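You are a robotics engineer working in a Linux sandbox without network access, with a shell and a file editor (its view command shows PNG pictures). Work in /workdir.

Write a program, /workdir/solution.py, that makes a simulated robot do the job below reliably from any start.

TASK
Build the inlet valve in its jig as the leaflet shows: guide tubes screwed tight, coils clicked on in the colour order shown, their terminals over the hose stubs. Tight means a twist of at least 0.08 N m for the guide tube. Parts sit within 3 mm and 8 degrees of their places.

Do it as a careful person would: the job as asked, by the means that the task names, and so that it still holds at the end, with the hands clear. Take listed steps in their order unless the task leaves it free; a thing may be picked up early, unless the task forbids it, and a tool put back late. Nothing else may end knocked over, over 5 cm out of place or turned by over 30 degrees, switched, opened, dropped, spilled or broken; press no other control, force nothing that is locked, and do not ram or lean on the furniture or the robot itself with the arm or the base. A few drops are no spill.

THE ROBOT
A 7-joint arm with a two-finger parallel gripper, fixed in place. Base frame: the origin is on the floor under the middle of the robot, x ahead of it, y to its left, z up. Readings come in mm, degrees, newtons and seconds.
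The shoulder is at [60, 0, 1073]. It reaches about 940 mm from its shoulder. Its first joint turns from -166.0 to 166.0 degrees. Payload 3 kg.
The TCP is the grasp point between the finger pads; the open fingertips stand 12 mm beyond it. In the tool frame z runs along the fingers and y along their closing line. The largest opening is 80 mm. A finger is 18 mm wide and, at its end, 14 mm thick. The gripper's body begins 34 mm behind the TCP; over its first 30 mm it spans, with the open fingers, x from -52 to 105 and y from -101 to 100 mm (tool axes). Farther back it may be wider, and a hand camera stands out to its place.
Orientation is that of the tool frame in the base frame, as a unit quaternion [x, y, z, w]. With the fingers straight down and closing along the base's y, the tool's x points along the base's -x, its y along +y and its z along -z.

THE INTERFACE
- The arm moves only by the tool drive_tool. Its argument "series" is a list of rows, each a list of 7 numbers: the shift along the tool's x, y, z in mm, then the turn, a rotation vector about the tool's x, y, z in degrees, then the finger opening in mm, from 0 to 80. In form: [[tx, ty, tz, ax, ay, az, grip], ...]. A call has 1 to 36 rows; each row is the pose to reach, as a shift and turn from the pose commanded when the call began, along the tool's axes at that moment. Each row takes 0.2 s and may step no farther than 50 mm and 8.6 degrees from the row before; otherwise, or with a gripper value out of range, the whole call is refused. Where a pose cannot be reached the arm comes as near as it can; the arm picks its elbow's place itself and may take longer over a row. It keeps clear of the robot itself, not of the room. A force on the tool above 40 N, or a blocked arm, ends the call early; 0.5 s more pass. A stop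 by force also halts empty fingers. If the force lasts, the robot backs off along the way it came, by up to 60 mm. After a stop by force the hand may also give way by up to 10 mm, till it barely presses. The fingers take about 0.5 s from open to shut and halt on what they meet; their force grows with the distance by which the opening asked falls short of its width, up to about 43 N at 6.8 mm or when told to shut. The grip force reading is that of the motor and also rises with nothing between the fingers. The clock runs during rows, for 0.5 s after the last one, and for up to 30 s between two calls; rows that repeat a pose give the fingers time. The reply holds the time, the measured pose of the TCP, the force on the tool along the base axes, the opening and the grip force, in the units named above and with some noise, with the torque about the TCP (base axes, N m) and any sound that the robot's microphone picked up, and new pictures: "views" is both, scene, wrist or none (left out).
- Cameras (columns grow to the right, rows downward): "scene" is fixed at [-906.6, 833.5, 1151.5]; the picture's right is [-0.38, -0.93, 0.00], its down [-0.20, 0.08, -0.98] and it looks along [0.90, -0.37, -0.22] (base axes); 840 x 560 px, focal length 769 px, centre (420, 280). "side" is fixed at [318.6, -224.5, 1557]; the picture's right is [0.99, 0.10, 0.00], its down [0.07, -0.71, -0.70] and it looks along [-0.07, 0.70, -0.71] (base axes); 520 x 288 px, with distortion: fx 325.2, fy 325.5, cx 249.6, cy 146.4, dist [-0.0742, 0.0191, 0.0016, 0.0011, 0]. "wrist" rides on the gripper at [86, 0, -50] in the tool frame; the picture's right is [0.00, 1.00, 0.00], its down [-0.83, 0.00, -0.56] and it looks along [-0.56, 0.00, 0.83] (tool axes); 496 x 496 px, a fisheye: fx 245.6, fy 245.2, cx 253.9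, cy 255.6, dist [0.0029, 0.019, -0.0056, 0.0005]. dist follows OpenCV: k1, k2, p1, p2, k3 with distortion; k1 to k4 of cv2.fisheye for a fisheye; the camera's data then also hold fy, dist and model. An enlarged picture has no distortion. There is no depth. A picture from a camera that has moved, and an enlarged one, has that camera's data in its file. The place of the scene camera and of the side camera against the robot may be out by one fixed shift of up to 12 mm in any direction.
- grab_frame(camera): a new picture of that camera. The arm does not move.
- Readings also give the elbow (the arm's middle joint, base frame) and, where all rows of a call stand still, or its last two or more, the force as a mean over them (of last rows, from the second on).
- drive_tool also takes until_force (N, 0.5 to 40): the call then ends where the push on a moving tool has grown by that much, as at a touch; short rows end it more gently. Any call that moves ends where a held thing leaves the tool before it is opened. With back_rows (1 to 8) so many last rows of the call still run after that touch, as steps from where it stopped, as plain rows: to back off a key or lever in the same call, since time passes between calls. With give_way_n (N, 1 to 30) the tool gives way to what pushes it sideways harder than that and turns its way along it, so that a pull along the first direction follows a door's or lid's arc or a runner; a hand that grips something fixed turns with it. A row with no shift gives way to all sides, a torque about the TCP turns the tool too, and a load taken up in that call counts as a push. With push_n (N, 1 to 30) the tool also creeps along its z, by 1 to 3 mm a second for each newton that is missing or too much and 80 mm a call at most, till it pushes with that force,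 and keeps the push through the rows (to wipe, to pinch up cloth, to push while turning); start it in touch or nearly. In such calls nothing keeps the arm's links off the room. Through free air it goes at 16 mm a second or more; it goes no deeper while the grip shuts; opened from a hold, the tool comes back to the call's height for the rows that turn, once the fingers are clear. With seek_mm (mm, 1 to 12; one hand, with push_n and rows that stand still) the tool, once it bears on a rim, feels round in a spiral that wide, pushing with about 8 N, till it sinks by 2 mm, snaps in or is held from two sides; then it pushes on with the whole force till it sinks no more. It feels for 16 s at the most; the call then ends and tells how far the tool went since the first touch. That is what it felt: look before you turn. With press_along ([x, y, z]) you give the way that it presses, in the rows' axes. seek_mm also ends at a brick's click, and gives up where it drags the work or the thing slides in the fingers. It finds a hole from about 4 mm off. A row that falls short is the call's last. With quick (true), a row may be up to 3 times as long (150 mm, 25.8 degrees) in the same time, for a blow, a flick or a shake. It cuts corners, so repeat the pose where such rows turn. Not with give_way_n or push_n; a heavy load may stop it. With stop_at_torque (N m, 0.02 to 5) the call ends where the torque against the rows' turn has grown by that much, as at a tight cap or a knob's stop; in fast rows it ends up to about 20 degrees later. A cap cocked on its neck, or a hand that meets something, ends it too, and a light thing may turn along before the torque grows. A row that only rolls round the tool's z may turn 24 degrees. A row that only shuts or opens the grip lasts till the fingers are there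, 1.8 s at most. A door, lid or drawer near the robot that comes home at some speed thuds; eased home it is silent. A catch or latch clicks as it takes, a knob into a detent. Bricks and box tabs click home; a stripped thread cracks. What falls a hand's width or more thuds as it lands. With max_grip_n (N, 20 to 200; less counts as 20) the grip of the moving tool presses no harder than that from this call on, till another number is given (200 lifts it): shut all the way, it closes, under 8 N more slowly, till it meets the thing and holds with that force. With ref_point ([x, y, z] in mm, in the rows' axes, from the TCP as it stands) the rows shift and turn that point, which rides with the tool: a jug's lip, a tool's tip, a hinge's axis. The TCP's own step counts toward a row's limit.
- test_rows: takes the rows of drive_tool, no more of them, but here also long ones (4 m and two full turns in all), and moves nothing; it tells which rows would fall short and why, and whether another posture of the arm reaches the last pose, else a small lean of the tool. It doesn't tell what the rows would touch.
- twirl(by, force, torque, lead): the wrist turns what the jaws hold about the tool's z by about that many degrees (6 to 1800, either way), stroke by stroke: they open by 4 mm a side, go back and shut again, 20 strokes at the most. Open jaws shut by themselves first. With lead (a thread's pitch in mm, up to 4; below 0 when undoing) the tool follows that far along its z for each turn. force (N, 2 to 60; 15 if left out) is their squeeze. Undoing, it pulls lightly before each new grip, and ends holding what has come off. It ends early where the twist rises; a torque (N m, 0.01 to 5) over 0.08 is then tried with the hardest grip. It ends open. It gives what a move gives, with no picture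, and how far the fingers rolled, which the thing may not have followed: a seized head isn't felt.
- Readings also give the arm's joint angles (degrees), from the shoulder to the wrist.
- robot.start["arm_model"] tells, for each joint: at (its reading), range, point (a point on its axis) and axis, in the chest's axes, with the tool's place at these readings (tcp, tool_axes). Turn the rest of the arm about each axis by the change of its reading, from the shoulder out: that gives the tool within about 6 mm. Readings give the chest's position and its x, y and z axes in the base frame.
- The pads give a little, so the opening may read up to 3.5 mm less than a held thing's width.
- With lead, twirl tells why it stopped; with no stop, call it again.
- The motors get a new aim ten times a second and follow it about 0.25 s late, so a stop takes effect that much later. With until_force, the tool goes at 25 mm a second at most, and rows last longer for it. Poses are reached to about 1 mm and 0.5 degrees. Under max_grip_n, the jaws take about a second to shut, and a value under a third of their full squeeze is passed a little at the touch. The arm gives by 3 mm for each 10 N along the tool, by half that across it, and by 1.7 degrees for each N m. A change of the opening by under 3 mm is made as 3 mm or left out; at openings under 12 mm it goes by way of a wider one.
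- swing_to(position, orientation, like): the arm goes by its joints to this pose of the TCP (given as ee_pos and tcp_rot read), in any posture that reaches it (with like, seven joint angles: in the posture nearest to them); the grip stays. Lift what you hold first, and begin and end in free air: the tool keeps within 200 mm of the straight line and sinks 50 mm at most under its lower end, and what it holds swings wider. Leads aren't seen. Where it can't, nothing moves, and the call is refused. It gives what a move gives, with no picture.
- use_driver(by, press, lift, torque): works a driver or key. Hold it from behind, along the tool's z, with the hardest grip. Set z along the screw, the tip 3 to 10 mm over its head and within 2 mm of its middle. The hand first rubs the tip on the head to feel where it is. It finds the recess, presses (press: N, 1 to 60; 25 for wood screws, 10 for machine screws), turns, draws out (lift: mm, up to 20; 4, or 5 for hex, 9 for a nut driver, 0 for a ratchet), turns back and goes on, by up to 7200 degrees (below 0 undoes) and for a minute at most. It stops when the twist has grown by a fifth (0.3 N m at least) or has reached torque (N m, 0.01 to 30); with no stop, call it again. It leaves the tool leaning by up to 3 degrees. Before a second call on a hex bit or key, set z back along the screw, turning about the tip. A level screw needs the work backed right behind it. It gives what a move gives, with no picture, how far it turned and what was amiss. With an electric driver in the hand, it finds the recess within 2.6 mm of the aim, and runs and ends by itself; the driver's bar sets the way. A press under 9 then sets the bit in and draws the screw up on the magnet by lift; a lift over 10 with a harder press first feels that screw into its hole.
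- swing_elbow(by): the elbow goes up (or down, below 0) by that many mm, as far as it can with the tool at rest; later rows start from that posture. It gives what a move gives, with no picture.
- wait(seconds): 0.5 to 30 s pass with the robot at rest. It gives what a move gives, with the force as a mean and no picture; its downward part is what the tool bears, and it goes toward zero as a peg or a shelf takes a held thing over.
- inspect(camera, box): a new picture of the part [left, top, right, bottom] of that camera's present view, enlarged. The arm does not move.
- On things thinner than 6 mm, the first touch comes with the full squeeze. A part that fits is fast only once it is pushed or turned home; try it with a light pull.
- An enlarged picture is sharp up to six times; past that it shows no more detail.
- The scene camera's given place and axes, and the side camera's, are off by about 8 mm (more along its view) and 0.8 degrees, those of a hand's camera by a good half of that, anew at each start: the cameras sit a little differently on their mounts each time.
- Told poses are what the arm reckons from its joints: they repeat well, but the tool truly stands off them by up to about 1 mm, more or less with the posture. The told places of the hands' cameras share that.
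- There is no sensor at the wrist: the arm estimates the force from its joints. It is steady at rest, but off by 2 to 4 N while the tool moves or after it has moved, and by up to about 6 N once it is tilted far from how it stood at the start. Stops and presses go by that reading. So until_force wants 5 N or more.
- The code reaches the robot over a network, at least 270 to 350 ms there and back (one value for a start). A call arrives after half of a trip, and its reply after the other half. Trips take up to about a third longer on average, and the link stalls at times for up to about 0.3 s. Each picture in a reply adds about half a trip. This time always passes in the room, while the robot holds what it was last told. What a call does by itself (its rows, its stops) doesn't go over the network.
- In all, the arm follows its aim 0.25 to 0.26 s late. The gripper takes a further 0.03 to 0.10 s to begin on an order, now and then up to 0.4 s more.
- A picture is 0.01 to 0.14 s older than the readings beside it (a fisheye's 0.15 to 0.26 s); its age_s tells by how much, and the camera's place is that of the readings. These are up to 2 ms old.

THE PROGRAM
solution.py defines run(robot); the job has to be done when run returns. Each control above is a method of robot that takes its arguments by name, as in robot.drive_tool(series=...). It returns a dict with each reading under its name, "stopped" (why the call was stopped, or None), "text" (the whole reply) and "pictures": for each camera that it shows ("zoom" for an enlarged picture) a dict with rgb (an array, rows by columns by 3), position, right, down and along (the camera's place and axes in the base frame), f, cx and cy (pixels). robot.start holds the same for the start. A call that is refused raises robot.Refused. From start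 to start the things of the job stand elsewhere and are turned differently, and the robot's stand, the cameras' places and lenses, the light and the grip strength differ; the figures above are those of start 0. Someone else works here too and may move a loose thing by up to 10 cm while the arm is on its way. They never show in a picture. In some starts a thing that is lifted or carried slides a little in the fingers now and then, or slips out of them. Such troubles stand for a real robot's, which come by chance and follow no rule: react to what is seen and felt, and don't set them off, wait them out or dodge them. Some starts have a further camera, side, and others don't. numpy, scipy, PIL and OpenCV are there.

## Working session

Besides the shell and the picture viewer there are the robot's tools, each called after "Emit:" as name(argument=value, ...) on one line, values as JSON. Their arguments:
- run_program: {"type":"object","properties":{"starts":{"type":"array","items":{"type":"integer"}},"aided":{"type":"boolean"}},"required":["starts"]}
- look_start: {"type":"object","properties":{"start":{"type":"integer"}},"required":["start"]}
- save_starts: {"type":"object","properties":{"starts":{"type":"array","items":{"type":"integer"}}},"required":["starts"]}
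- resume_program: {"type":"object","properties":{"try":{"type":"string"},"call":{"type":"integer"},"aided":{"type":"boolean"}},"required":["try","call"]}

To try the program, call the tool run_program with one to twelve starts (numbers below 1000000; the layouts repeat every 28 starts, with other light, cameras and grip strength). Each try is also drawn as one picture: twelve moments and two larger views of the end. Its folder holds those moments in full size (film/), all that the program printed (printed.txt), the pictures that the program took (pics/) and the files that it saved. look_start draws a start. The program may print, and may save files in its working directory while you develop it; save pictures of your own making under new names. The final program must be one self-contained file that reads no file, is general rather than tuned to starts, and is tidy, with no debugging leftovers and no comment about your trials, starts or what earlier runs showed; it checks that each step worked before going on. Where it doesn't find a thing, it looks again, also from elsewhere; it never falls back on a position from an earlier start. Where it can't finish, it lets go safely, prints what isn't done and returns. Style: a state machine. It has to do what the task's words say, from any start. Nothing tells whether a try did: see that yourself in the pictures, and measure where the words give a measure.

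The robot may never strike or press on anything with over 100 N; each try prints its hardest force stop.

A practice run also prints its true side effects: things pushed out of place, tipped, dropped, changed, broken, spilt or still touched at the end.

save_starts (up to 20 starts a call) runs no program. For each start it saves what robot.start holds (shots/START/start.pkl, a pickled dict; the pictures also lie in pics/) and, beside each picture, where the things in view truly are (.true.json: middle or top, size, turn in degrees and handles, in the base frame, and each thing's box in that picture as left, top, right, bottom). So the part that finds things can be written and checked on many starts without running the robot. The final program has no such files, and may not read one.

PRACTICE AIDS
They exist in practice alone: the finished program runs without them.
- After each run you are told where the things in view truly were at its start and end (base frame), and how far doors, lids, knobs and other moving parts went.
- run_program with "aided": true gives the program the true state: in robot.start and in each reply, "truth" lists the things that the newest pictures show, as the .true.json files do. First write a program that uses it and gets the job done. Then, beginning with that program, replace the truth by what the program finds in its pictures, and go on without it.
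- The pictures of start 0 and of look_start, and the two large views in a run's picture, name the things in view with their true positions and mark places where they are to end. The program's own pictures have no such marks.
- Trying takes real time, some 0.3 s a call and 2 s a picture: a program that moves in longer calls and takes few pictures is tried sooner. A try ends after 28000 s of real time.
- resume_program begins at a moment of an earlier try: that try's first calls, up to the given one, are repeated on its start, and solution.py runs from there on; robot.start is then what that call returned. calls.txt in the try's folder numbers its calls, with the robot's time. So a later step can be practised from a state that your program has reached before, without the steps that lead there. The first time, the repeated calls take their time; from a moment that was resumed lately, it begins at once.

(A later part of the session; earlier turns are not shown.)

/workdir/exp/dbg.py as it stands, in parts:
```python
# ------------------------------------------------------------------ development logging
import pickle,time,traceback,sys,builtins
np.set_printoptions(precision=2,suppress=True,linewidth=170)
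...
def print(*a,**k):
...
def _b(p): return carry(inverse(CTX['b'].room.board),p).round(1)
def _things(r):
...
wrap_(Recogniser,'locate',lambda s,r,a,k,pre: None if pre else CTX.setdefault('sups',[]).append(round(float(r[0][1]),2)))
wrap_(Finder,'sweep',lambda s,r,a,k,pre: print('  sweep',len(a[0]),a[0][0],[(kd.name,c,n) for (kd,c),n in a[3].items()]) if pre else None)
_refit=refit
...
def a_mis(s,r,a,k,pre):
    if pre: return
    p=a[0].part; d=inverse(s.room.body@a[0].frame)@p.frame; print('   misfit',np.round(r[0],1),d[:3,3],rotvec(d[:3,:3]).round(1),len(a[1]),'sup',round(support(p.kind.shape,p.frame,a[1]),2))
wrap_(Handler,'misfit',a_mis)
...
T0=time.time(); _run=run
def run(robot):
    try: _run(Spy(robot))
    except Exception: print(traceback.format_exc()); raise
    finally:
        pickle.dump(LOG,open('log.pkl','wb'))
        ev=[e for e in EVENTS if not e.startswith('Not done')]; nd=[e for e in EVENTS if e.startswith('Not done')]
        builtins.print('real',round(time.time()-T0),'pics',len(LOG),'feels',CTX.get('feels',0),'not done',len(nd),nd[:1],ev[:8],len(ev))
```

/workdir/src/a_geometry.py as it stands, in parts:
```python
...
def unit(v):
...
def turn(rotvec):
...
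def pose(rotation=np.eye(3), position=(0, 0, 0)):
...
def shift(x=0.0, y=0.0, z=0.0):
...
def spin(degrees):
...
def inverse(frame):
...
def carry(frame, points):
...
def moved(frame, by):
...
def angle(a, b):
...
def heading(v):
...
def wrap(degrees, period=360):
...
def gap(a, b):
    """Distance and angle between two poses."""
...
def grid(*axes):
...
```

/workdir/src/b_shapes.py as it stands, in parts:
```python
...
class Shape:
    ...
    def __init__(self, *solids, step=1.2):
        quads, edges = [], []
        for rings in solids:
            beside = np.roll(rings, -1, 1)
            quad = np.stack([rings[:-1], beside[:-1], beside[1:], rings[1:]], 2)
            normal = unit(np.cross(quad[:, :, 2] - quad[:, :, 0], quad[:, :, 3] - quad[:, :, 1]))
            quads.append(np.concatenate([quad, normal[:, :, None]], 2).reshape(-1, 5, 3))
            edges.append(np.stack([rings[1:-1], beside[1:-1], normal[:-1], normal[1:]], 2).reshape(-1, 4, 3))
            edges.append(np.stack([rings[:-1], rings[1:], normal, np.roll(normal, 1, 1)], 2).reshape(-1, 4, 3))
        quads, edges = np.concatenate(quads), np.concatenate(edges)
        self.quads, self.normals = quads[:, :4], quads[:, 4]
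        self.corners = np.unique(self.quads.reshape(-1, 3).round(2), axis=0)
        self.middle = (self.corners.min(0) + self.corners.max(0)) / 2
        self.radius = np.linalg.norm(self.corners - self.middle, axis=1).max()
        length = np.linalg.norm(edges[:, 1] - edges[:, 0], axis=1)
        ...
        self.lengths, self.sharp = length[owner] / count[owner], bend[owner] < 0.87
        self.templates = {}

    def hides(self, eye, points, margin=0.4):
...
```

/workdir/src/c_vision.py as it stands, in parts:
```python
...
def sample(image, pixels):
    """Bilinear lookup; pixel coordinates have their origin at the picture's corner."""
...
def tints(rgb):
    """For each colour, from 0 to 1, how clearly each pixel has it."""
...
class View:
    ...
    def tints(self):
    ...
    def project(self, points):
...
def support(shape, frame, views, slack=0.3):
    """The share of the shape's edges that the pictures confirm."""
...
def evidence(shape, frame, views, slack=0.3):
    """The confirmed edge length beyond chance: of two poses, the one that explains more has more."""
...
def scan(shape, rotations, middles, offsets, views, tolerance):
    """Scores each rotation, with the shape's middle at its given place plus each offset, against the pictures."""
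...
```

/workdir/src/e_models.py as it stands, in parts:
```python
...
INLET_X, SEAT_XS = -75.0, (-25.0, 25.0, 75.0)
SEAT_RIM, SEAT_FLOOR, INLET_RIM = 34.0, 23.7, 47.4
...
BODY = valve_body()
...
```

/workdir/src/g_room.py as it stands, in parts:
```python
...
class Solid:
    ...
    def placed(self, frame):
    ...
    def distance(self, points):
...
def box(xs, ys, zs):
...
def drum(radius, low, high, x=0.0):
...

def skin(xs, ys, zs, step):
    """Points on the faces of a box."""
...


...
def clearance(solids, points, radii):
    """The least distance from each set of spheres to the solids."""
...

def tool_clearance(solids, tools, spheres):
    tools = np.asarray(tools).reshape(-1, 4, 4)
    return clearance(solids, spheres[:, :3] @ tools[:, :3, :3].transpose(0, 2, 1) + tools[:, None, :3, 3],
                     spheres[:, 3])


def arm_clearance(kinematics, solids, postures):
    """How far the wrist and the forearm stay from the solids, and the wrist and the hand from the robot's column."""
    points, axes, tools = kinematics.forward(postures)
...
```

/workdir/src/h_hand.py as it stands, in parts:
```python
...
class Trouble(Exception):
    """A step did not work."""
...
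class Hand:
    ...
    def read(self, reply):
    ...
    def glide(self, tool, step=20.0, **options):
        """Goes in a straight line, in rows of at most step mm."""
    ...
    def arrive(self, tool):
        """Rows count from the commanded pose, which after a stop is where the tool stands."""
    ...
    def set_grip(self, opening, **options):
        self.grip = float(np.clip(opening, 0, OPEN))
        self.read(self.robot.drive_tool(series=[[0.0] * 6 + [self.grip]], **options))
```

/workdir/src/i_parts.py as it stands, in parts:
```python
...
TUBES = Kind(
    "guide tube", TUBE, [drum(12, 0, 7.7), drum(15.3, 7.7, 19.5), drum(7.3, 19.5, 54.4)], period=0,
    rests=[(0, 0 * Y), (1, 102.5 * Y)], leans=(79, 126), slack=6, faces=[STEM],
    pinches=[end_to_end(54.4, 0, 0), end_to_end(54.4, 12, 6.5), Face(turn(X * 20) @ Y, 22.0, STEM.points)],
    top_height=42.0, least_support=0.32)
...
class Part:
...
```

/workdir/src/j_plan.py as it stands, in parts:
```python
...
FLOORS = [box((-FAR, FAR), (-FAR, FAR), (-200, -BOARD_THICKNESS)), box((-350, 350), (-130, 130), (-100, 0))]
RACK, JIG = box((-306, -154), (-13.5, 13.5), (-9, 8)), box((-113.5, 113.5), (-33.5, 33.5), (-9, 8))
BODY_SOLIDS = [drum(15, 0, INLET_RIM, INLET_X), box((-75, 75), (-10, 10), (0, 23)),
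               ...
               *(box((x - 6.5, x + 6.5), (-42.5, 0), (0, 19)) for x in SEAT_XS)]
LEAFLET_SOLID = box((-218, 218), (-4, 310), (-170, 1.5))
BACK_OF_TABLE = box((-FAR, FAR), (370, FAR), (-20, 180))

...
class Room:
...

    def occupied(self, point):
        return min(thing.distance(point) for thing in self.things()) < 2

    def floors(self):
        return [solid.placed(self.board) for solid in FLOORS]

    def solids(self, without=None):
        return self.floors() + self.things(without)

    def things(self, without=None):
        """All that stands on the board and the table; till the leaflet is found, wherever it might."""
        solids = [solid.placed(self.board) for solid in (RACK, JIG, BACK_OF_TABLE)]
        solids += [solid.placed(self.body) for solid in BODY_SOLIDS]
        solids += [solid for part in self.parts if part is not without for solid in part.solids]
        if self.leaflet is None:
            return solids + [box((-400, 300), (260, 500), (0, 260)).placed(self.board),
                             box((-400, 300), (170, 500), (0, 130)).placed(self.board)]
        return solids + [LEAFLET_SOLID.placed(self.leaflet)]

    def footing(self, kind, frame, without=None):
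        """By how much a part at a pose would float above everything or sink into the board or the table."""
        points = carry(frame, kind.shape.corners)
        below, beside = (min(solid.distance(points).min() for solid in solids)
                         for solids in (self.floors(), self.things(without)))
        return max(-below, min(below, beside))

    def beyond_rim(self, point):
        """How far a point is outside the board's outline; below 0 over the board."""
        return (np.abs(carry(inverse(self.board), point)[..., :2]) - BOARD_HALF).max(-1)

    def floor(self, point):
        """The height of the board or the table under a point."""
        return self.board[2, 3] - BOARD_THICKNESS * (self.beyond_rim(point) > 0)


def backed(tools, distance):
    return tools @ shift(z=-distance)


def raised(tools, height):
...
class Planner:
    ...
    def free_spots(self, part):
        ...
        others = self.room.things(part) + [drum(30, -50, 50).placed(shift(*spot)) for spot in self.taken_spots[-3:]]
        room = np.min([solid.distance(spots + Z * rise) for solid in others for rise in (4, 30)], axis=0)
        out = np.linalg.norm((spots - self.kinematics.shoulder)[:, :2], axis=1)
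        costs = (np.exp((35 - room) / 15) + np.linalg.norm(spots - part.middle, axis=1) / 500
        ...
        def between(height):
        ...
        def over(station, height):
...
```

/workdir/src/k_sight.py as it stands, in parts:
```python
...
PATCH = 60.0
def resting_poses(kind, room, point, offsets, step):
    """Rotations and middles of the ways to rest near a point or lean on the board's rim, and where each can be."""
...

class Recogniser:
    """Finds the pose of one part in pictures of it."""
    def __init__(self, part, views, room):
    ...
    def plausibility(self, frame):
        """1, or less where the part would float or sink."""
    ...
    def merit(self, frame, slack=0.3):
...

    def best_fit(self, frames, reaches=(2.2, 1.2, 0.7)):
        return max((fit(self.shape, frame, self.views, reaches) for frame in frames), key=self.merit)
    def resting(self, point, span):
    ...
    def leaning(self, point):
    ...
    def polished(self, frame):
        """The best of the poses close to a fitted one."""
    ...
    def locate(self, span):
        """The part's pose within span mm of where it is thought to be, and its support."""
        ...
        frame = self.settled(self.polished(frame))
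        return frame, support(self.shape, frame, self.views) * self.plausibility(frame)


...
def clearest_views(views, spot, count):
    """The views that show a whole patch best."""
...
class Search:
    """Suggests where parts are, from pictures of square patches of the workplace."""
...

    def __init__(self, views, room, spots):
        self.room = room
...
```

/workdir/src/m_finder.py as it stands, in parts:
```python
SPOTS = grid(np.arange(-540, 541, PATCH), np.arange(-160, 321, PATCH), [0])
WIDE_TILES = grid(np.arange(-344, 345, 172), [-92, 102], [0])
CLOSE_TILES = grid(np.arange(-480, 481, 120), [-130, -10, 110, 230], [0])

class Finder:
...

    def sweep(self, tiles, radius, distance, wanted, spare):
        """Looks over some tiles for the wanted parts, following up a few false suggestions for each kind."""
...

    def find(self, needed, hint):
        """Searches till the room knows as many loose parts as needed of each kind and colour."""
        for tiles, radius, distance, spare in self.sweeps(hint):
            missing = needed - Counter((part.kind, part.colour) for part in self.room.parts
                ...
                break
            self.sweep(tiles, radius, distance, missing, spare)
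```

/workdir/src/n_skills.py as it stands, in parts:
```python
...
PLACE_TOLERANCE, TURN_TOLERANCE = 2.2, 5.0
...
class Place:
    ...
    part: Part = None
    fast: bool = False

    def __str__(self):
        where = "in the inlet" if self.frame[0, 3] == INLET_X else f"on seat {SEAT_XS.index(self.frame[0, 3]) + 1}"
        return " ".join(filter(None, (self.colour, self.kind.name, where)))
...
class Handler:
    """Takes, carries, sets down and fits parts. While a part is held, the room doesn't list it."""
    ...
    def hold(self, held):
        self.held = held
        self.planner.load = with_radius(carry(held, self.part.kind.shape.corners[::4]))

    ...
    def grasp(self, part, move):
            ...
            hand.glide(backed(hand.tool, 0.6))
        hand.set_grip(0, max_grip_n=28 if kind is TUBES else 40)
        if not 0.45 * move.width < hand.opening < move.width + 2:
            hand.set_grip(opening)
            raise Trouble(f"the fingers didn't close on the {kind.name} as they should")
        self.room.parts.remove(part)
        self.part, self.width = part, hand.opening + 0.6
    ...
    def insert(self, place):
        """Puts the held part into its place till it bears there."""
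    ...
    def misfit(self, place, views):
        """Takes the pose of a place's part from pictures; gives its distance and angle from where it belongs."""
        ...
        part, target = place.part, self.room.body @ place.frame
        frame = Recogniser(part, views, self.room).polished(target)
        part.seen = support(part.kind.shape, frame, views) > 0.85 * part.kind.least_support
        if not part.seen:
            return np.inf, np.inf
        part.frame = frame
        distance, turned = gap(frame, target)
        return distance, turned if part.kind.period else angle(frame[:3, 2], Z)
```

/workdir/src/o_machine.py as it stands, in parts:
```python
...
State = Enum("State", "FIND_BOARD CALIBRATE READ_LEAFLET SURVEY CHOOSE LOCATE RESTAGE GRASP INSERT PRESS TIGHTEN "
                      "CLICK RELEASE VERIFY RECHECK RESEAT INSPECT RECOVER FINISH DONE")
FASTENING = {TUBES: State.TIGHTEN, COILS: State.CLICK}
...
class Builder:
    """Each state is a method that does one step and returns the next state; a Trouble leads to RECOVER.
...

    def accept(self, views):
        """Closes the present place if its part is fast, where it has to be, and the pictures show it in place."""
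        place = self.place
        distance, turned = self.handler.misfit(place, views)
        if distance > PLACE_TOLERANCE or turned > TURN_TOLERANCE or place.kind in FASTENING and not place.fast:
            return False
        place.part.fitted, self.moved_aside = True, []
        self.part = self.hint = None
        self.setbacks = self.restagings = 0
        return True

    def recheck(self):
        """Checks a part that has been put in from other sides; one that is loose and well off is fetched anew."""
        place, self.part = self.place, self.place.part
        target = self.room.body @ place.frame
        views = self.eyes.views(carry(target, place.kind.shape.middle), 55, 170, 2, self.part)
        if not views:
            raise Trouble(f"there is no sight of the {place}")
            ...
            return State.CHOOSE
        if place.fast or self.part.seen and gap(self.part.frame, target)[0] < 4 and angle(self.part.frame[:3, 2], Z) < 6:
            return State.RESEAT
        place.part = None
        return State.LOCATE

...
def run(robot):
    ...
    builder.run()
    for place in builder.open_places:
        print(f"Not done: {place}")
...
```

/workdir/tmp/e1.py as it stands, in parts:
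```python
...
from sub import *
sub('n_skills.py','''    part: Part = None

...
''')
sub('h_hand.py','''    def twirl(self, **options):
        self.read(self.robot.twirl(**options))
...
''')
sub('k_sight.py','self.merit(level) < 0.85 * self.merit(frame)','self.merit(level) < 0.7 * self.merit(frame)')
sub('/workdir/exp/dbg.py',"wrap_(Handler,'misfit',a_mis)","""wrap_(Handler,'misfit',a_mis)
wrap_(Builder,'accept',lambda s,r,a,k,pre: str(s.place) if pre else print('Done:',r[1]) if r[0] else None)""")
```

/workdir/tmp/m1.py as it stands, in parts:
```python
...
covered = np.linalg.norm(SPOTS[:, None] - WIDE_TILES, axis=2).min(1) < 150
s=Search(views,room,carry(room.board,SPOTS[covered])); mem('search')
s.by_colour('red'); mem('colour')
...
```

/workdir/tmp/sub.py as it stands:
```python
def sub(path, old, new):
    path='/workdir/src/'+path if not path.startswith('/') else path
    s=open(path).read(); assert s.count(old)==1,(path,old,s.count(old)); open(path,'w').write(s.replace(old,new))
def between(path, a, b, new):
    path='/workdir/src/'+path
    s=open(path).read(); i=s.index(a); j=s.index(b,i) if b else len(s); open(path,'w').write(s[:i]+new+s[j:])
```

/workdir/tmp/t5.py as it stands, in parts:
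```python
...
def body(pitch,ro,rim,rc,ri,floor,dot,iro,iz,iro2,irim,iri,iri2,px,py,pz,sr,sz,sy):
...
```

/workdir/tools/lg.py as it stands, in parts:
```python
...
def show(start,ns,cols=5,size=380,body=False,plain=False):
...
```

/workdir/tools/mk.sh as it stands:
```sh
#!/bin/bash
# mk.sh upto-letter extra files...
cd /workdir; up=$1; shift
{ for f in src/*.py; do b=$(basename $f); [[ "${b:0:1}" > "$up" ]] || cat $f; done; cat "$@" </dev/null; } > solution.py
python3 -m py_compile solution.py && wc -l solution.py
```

View /workdir/tmp/a.png

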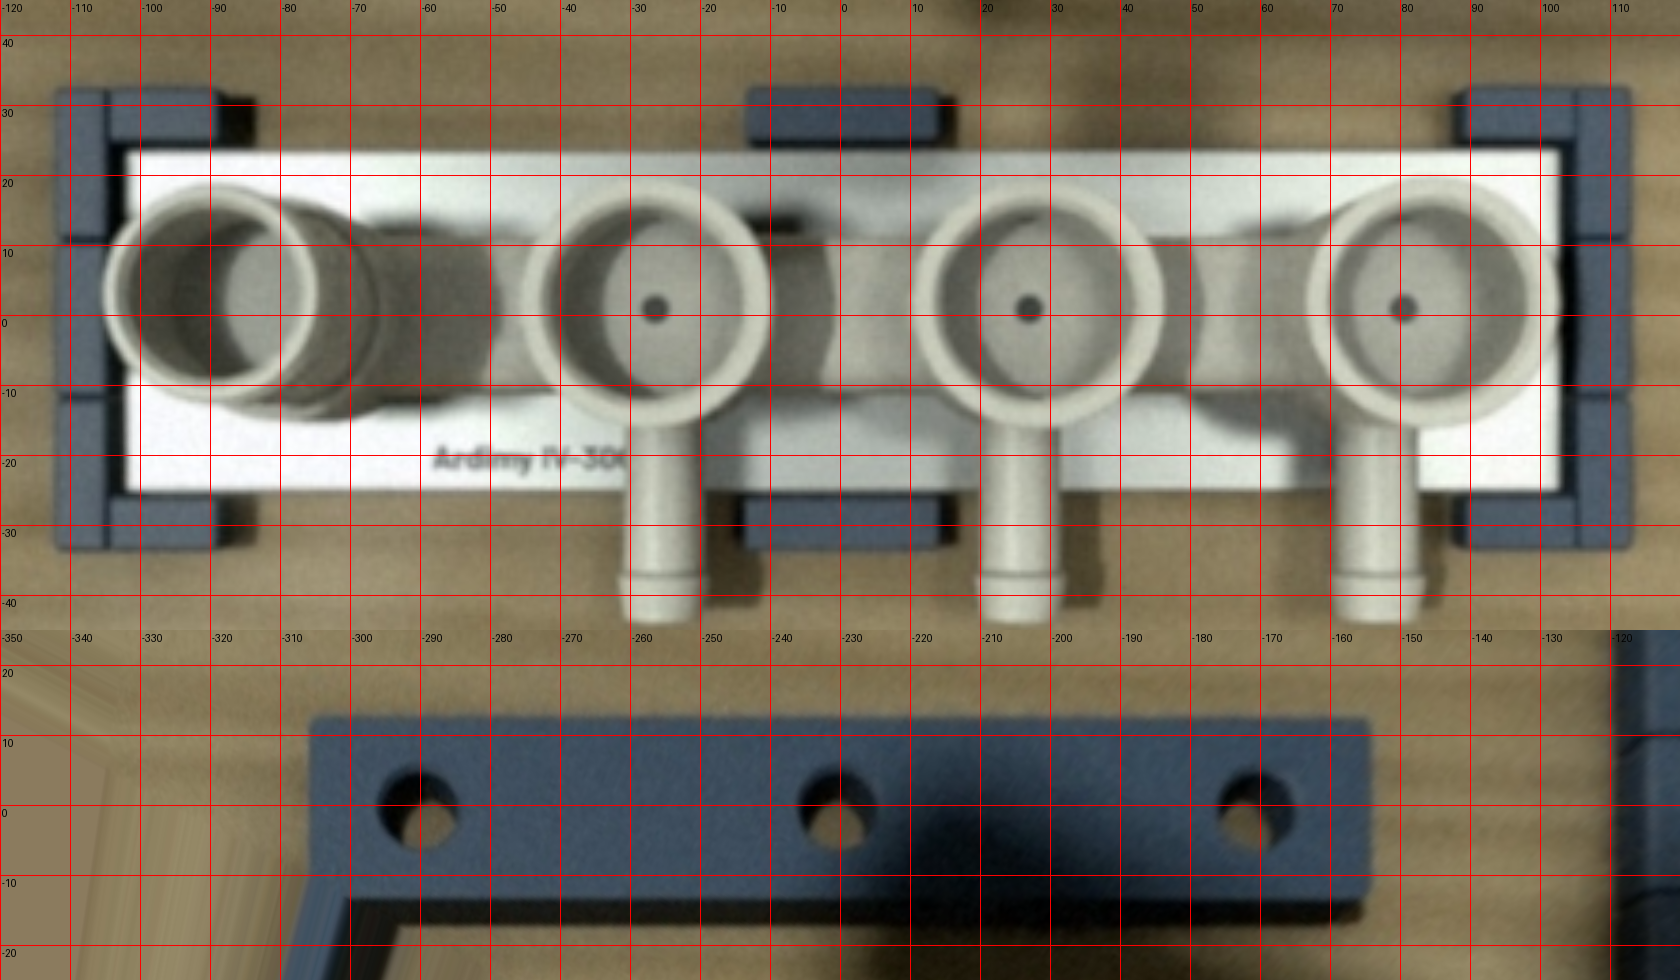

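```bash
cd /workdir && export OMP_NUM_THREADS=1 OPENBLAS_NUM_THREADS=1 && cp -r src src_v2 && cat > tmp/ed.py <<'E'
import sys; sys.path.insert(0,'/workdir/tmp')
from sub import *
# clearances
between('g_room.py','def tool_clearance','def arm_clearance','''def tool_clearance(solids, tools, spheres):
    """The same for spheres that ride with each tool pose."""
    batches = np.array_split(tools, len(tools) // 1000 + 1)
    return np.concatenate([clearance(solids, spheres[:, :3] @ batch[:, :3, :3].transpose(0, 2, 1)
                                     + batch[:, None, :3, 3], spheres[:, 3]) for batch in batches])


''')
sub('g_room.py','''def skin(xs''','''def nearest(solids, points):
    """The distance from each point to the nearest of the solids."""
    return np.min([solid.distance(points) for solid in solids], 0)


def skin(xs''')
between('j_plan.py','RACK, JIG =','LEAFLET_SOLID =','''RACK = box((-306, -154), (-13.5, 13.5), (-9, 8))
JIG = [*(box(xs, (-33, 33), (-9, 8)) for xs in ((-113, -105), (105, 113))),
       *(box(xs, ys, (-9, 8)) for xs in ((-105, -89), (-14, 14), (89, 105)) for ys in ((-33, -25), (25, 33)))]
BODY_CORE = [box((-105, 105), (-25, 25), (-9, 2.2)), drum(10.1, -75, 75).placed(pose(turn(Y * 90), (0, 0, 12.5))),
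             drum(15, 0, 33, INLET_X), *(drum(16, 0, SEAT_FLOOR, x) for x in SEAT_XS),
             *(drum(6.3, 0, 42.5).placed(pose(turn(X * 90), (x, 0, 12.2))) for x in SEAT_XS)]
BODY_BORES = [drum(13.5, 0, INLET_RIM, INLET_X), *(drum(16, 0, SEAT_RIM, x) for x in SEAT_XS)]
''')
between('j_plan.py','    def occupied(self','    def beyond_rim','''    def floors(self):
        return [solid.placed(self.board) for solid in FLOORS]

    def cores(self):
        """Those solids of the jig and the valve body that no part can be in."""
        return [solid.placed(self.board) for solid in JIG] + [solid.placed(self.body) for solid in BODY_CORE]

    def fixtures(self):
        """The rack, the jig, the valve body and the parts fitted to it."""
        return [RACK.placed(self.board), *self.cores(), *(solid.placed(self.body) for solid in BODY_BORES),
                *(solid for part in self.parts if part.fitted for solid in part.solids)]

    def others(self, without=None):
        """The loose parts and what stands behind the board; till the leaflet is found, wherever that might."""
        solids = [solid for part in self.parts if part is not without and not part.fitted for solid in part.solids]
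        behind = [BACK_OF_TABLE, *(LEAFLET_ZONE if self.leaflet is None else [])]
        solids += [solid.placed(self.board) for solid in behind]
        return solids if self.leaflet is None else solids + [LEAFLET_SOLID.placed(self.leaflet)]

    def things(self, without=None):
        return self.fixtures() + self.others(without)

    def solids(self, without=None):
        return self.floors() + self.things(without)

    def taken(self, part):
        """Whether a part would be in something known, other than an earlier part that it goes into or over."""
        fitted = [solid for other in self.parts if other.kind is part.kind for solid in other.solids]
        return nearest(self.cores() + self.others() + fitted, part.middle) < 2

    def footing(self, kind, frame, without=None):
        """By how much a part at a pose would float above everything or sink into something."""
        points = carry(frame, kind.shape.hull)
        return max(-nearest(self.floors() + self.cores(), points).min(), nearest(self.solids(without), points).min())

''')
sub('j_plan.py','''BACK_OF_TABLE =''','''LEAFLET_ZONE = [box((-400, 300), (260, 500), (0, 260)), box((-400, 300), (170, 500), (0, 130))]
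BACK_OF_TABLE =''')
sub('j_plan.py','''        room = np.min([solid.distance(spots + Z * rise) for solid in others for rise in (4, 30)], axis=0)
''','''        room = np.minimum(nearest(others, spots + 4 * Z), nearest(others, spots + 30 * Z))
''')
sub('b_shapes.py','''        self.templates = {}
''','''        self.hull = np.concatenate([self.corners[::3], self.points[::len(self.points) // 200 + 1]])
        self.templates = {}
''')
sub('n_skills.py','self.part.kind.shape.corners[::4]','self.part.kind.shape.hull[::2]')
# recognising
sub('k_sight.py','''class Recogniser:''','''def lodged_poses(kind, room, point, offsets):
    """Rotations and middles of the ways to be lodged on the fixtures near a point, and where each can be."""
    poses = []
    for height in np.arange(6, 72, 4):
        middle = np.r_[point[:2], room.board[2, 3] + height]
        free, away = (nearest(solids, middle + offsets) for solids in (room.cores() + room.others(), room.fixtures()))
        possible = (free > 3.5) & (away < 0.9 * kind.shape.radius)
        poses += [(rotation, middle, possible) for rotation in kind.orientations if possible.any()]
    return map(np.array, zip(*poses))


class Recogniser:''')
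sub('k_sight.py','''    def best_fit(self, frames''','''    def credit(self, frame):
        """The support for a pose, lessened if it is implausible or would hide edges of the valve that do show."""
        valve = [(BODY, self.room.body)] + [(part.kind.shape, part.frame) for part in self.room.parts if part.fitted]
        hidden = 0.0
        for view in self.views:
            hidden += sum(evidence(*thing, [view]) for thing in valve)
            view.blockers.append((self.shape, frame))
            hidden -= sum(evidence(*thing, [view]) for thing in valve)
            view.blockers.pop()
        own = 1 - np.clip(hidden / max(evidence(self.shape, frame, self.views), 1), 0, 1)
        return support(self.shape, frame, self.views) * self.plausibility(frame) * own

    def best_fit(self, frames''')
sub('k_sight.py','''        return frame, support(self.shape, frame, self.views) * self.plausibility(frame)
''','''        return frame, self.credit(frame)

    def seated(self, target):
        """The part's pose at or near its place, however it is turned there, and its support."""
        turns = [target @ spin(yaw) for yaw in range(0, self.kind.period, 5)]
        turns.sort(key=lambda turned: -self.merit(turned, 0.6))
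        frame = self.best_fit([self.polished(start) for start in [target] + turns[:1]], (0.7, 0.5))
        return frame, self.credit(frame)
''')
between('k_sight.py','''    def __init__(self, views, room, spots):''',None,'''    def __init__(self, views, room, spots, lodged):
        """With lodged, it looks on the fixtures instead of on the board and the table."""
        self.room, self.lodged = room, lodged
        self.patches = [(spot, clear) for spot in spots if len(clear := clearest_views(views, spot, 4)) > 1
                        and not (lodged and nearest(room.fixtures(), spot) > 0.75 * PATCH)]
        steps = np.arange(-PATCH / 2 - (self.RIM - 0.5) * self.CELL, PATCH / 2 + self.RIM * self.CELL, self.CELL)
        self.side = len(steps)
        self.offsets = grid(steps, steps, [0]) @ room.board[:3, :3].T

    def cells(self, spot):
        """The places of a patch's cells on the floor, and which of them to search: not its rim nor known things."""
        places = spot + self.offsets
        places[:, 2] = self.room.floor(places)
        free = nearest(self.room.others() if self.lodged else self.room.things(), places + 7 * Z) > 3.5
        return places, free & np.pad(np.ones((self.side - 2 * self.RIM,) * 2, bool), self.RIM).ravel()

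    def by_colour(self, kind, colour):
        """Poses at the places where the pictures agree on a colour, the likeliest first."""
        found, heights = [], (12, 27, 42, 57) if self.lodged else (10, 20, 30)
        for spot, views in self.patches:
            places, searched = self.cells(spot)
            share = 0
            for height in heights:
                pixels = [view.project(places + Z * height).reshape(self.side, -1, 2) for view in views]
                agreed = np.mean([sample(view.tints[colour], at) for view, at in zip(views, pixels)], 0) ** 3
                share = share + cv2.GaussianBlur(agreed, (0, 0), 8 / self.CELL).ravel() * searched
            found.append((share.max(), places[share.argmax()], views))
        for share, place, views in sorted(found, key=lambda entry: -entry[0]):
            if share > 0.03:
                recogniser = Recogniser(Part(kind, shift(*place)), views, self.room)
                lodged = [frame for height in heights if self.lodged for frame in recogniser.leaning(place + Z * height)]
                yield recogniser.best_fit(recogniser.resting(place, 24) + lodged)

    def by_outline(self, kind):
        """Poses at which the part's outline fits the pictures clearly better than beside them, the likeliest first."""
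        found = []
        for spot, views in self.patches:
            rotations, middles, possible = (lodged_poses(kind, self.room, spot, self.offsets) if self.lodged else
                                            resting_poses(kind, self.room, spot, self.offsets, 12))
            scores = scan(kind.shape, rotations, middles, self.offsets, views, 1.6).reshape(-1, self.side, self.side)
            scores -= (0.4 * ndimage.maximum_filter(scores, footprint=self.RING[None])
                       + 0.3 * ndimage.correlate(scores, self.RING[None] / self.RING.sum()))
            scores = scores.reshape(len(rotations), -1) * possible * self.cells(spot)[1]
            for _ in range(12 if self.lodged else 3):
                r, o = np.unravel_index(scores.argmax(), scores.shape)
                frame = pose(rotations[r], middles[r] + self.offsets[o] - rotations[r] @ kind.shape.middle)
                found.append((scores[r, o], frame, views))
                alike = np.abs(rotations[:, 2, 2] - rotations[r, 2, 2]) < 0.5
                alike &= np.abs(middles[:, 2] - middles[r, 2]) < 10
                scores[np.ix_(alike, np.linalg.norm(self.offsets - self.offsets[o], axis=1) < 10)] = 0
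        rated = []
        for score, frame, views in sorted(found, key=lambda entry: -entry[0])[:32]:
            recogniser = Recogniser(Part(kind, frame), views, self.room)
            frame = recogniser.best_fit([frame], (3, 2, 1.2))
            rated.append((score + 0.8 * recogniser.credit(frame), frame))
        return [frame for _, frame in sorted(rated, key=lambda entry: -entry[0])]

    def suggestions(self, kind, colour):
        """Poses that a part may have, the likeliest first."""
        return self.by_colour(kind, colour) if colour else self.by_outline(kind)


''')
between('m_finder.py','    def sweep(self','    def find(self','''    def sweep(self, wanted, tiles, radius, distance, spare, lodged=False):
        """Looks over some tiles for the wanted parts, following up a few false suggestions for each kind."""
        room, views = self.room, []
        for tile in tiles:
            views += self.eyes.views(carry(room.board, tile), radius, distance, 2 + (len(tiles) < 4))
        covered = np.linalg.norm(SPOTS[:, None] - tiles, axis=2).min(1) < radius
        search = Search(views, room, carry(room.board, SPOTS[covered]), lodged)
        for (kind, colour), count in wanted.items():
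            rejected = []
            for frame in search.suggestions(kind, colour):
                part = Part(kind, frame, colour)
                if room.taken(part) or any(np.linalg.norm(part.middle - spot) < 8 for spot in rejected):
                    continue
                if self.locate(part, 12 if colour else 8) and not room.taken(part):
                    room.parts.append(part)
                    count -= 1
                else:
                    rejected.append(part.middle)
                if not count or len(rejected) > spare:
                    break

    def sweeps(self, hint):
        """Sweeps of rising thoroughness, beginning where a missing part was last thought to be, if anywhere."""
        room, middle = self.room, np.zeros(3)
        if hint is not None:
            middle = carry(inverse(room.board), hint) * [1, 1, 0]
            yield middle[None], 150, 340, 2
        for tiles in FIXTURE_TILES:
            if hint is not None and np.linalg.norm(tiles - middle, axis=1).min() < 110:
                yield tiles, 105, 230, 3, True
        yield WIDE_TILES, 150, 340, 7
        for tiles in FIXTURE_TILES:
            yield tiles, 105, 230, 5, True
        tiles = CLOSE_TILES[nearest(room.others(), carry(room.board, CLOSE_TILES) + 80 * Z) > 2]
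        for group in np.array_split(tiles[np.argsort(np.linalg.norm(tiles - middle, axis=1))], 5):
            yield group, 105, 250, 3

''')
sub('m_finder.py','for tiles, radius, distance, spare in self.sweeps(hint):','for sweep in self.sweeps(hint):')
sub('m_finder.py','self.sweep(tiles, radius, distance, missing, spare)','self.sweep(missing, *sweep)')
sub('m_finder.py','CLOSE_TILES = grid','FIXTURE_TILES = grid([-80, 0, 80], [-5], [0]), grid([-270, -190], [0], [0])\nCLOSE_TILES = grid')
between('n_skills.py','        frame = Recogniser(part, views, self.room).polished','        if not part.seen','''        frame, credit = Recogniser(part, views, self.room).seated(target)
        part.seen = credit > 0.85 * part.kind.least_support
''')
sub('n_skills.py','''        distance, turned = gap(frame, target)
        return distance, turned if part.kind.period else angle(frame[:3, 2], Z)
''','''        turned = wrap(heading((inverse(target) @ frame)[:3, 0]), part.kind.period) if part.kind.period else 0
        return gap(frame, target)[0], np.hypot(angle(frame[:3, 2], Z), turned)
''')
sub('n_skills.py','''        hand.set_grip(0, max_grip_n=28 if kind is TUBES else 40)
        if not 0.45 * move.width < hand.opening < move.width + 2:
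''','''        hand.set_grip(0, max_grip_n=28 if kind is TUBES else 40)
        if hand.stopped:
            hand.set_grip(0)
        if not max(move.width - 4.2, 0.45 * move.width) < hand.opening < move.width + 2:
''')
sub('h_hand.py','''        self.read(self.robot.drive_tool(series=[[0.0] * 6 + [self.grip]], **options))
''','''        self.read(self.robot.drive_tool(series=[[0.0] * 6 + [self.grip]], **options))
        self.arrive(self.aim)
''')
sub('/workdir/exp/dbg.py',"print('  sweep',len(a[0]),a[0][0],[(kd.name,c,n) for (kd,c),n in a[3].items()])","print('  sweep',len(a[1]),a[1][0],a[5:],[(kd.name,c,n) for (kd,c),n in a[0].items()])")
sub('/workdir/exp/dbg.py',"'sup',round(support(p.kind.shape,p.frame,a[1]),2))","'sup',round(support(p.kind.shape,p.frame,a[1]),2),'credit',round(Recogniser(p,a[1],s.room).credit(p.frame),2))")
sub('/workdir/exp/dbg.py',"builtins.print('real',round(time.time()-T0),","builtins.print('real',round(time.time()-T0),'cpu',round(time.process_time()),'MB',resource.getrusage(0).ru_maxrss//1024,")
sub('/workdir/exp/dbg.py',"import pickle,time,","import resource,pickle,time,")
E
python3 tmp/ed.py; sed -i 's/carry(room.board,SPOTS\[covered\]))/carry(room.board,SPOTS[covered]),False)/; s/s.by_colour(.red.)/next(s.by_colour(COILS,"red"))/' tmp/m1.py; python3 tmp/m1.py; grep -n "tool_clearance(" src/*.py | grep -v def | cut -c1-170
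```

```text
loaded peak 86 now 86 0.4
log peak 103 now 103 0.4
(496, 496, 3)
views peak 119 now 119 0.4
search peak 119 now 120 0.8
colour peak 288 now 288 2.0
guide tube peak 445 now 445 14.2
diaphragm peak 445 now 445 24.0
plunger peak 445 now 445 31.6
[[(2, 3), (1, 2)], [(1, 2), (2, 3)], [(1, 2), (2, 3)]]
del peak 445 now 445 31.6
strainer grips 17524 peak 445 now 445 32.5
diaphragm grips 52584 peak 445 now 445 32.8
plunger grips 290040 peak 445 now 445 33.2
guide tube grips 146616 peak 445 now 445 34.0
coil grips 41676 peak 445 now 445 36.1
strainer loose grips 14268 peak 445 now 445 36.4
diaphragm loose grips 189288 peak 445 now 445 36.8
plunger loose grips 130152 peak 445 now 445 37.3
guide tube loose grips 99840 peak 445 now 445 37.7
coil loose grips 14192 peak 445 now 445 38.2
src/g_room.py:107:                   tool_clearance(column, tools, HAND_POINTS[::6])], axis=0)
src/i_parts.py:63:    grips = grips[tool_clearance(solids, grips.tools, finger_points(face.width + 4)) > 1.5]
src/i_parts.py:64:    return grips[tool_clearance(solids, grips.tools, PALM_POINTS) > 4]
src/j_plan.py:129:        margins = (tool_clearance(solids, tools, HAND_POINTS) - HAND_MARGIN) / 3
src/j_plan.py:134:                fingers = tool_clearance(solids, tools[same], finger_points(opening)) - FINGER_MARGIN
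src/j_plan.py:223:        return tool_clearance(self.room.floors(), tools, HAND_CORNERS) - HAND_MARGIN
src/j_plan.py:231:        grips = grips[tool_clearance(self.room.floors(), frame @ grips.tools, pads) > FINGER_MARGIN]
src/j_plan.py:294:        margins = np.minimum(tool_clearance(solids, tools, spheres), arm_clearance(self.kinematics, solids, postures))
```

```bash
cd /workdir && export OMP_NUM_THREADS=1 OPENBLAS_NUM_THREADS=1 && cat > tmp/ed.py <<'E'
import sys; sys.path.insert(0,'/workdir/tmp')
from sub import *
sub('k_sight.py','''        for view in self.views:
            hidden += sum''','''        for view in self.views if nearest(self.room.cores(), frame[:3, 3]) < 70 else ():
            hidden += sum''')
sub('n_skills.py','''    fast: bool = False
''','''    fast: bool = False
    right: bool = False
    rechecks: int = 0
''')
between('o_machine.py','    def accept(self','    def recheck','''    def accept(self, views):
        """Closes the present place if its part is fast, where it has to be, and the pictures show it in place.

        A part that is fast but stays wrong is left as it is, so that the rest can still be built.
        """
        place = self.place
        distance, turned = self.handler.misfit(place, views)
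        place.right = (distance <= PLACE_TOLERANCE and turned <= TURN_TOLERANCE
                       and (place.fast or place.kind not in FASTENING))
        if not (place.right or place.fast and place.rechecks >= 3):
            return False
        place.part.fitted, self.moved_aside = True, []
        self.part = self.hint = None
        self.setbacks = self.restagings = 0
        return True

''')
sub('o_machine.py','''        target = self.room.body @ place.frame
        views =''','''        place.rechecks += 1
        target = self.room.body @ place.frame
        views =''')
sub('o_machine.py','''        if place.fast or self.part.seen and gap(self.part.frame, target)[0] < 4 and angle(self.part.frame[:3, 2], Z) < 6:
            return State.RESEAT
        place.part = None
''','''        close = self.part.seen and gap(self.part.frame, target)[0] < 4 and angle(self.part.frame[:3, 2], Z) < 6
        if place.fast or close and place.rechecks % 3:
            return State.RESEAT
        place.part = None
''')
between('o_machine.py','    for place in builder.open_places:',None,'''    undone = [place for place in builder.places if not place.right]
    for place in undone:
        print(f"Not done: {place}")
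    if not builder.places:
        print("Not done: the valve isn't built, as the workplace couldn't be made out")
    elif not undone:
        print("The inlet valve is built.")
''')
E
python3 tmp/ed.py
cat > exp/e13.py <<'E'

# deliberate drops near the body
_hover=Handler.hover; DROPPED=set(); RNG=np.random.default_rng(int(time.time()*1000)%100000)
def hover(self,place):
    if id(place) in DROPPED or RNG.random()>0.6: DROPPED.add(id(place)); return _hover(self,place)
    DROPPED.add(id(place)); frame=_hover(self,place); hand=self.hand; T=hand.aim
    a=RNG.uniform(0,2*np.pi); r=RNG.uniform(8,70); d=self.room.body[:3,:3]@np.array([r*np.cos(a),0.6*r*np.sin(a),0])
    hand.glide(moved(T,d*(1+15/r)+Z*12)); v=hand.aim[:3,:3].T@unit(-d)*12
    print('   DROP',place,'at',_b(hand.tool[:3,3]+unit(-d)*15)); EVENTS.append('D')
    hand.read(hand.robot.drive_tool(series=[[*(v*k).tolist(),0,0,0,float(self.width+8 if k>0 else 0)] for k in (1,2,3)])); hand.aim=hand.tool
    hand.set_grip(0); raise Trouble('no drop?')
Handler.hover=hover
def _tr(self,_f=Builder.locate):
    r=self.hand.robot.grab_frame(camera='scene')
    print('     truth',[(t['name'],_b(t['centre']).round().tolist()) for t in _things(r) if self.part.kind.name in t['name'] and abs(_b(t['centre'])[0])<250 and abs(_b(t['centre'])[1])<120]) if isinstance(self.trouble,Dropped) and self.setbacks==1 else None
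    return _f(self)
Builder.locate=_tr
E
sed -i "s/ev\[:8\],len(ev))/ev.count('D'),[e for e in ev if e!='D' and 'slipped' not in e][:6],len(ev))/" exp/dbg.py
tools/mk.sh z exp/dbg.py exp/e13.py; (for i in $(seq 1 400); do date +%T; free -m | sed -n 2p; ps -eo rss,pcpu,cmd --sort=-rss | head -4 | cut -c1-100; sleep 30; done > tmp/mon.txt 2>&1 &)
```

```text
2562 solution.py
```

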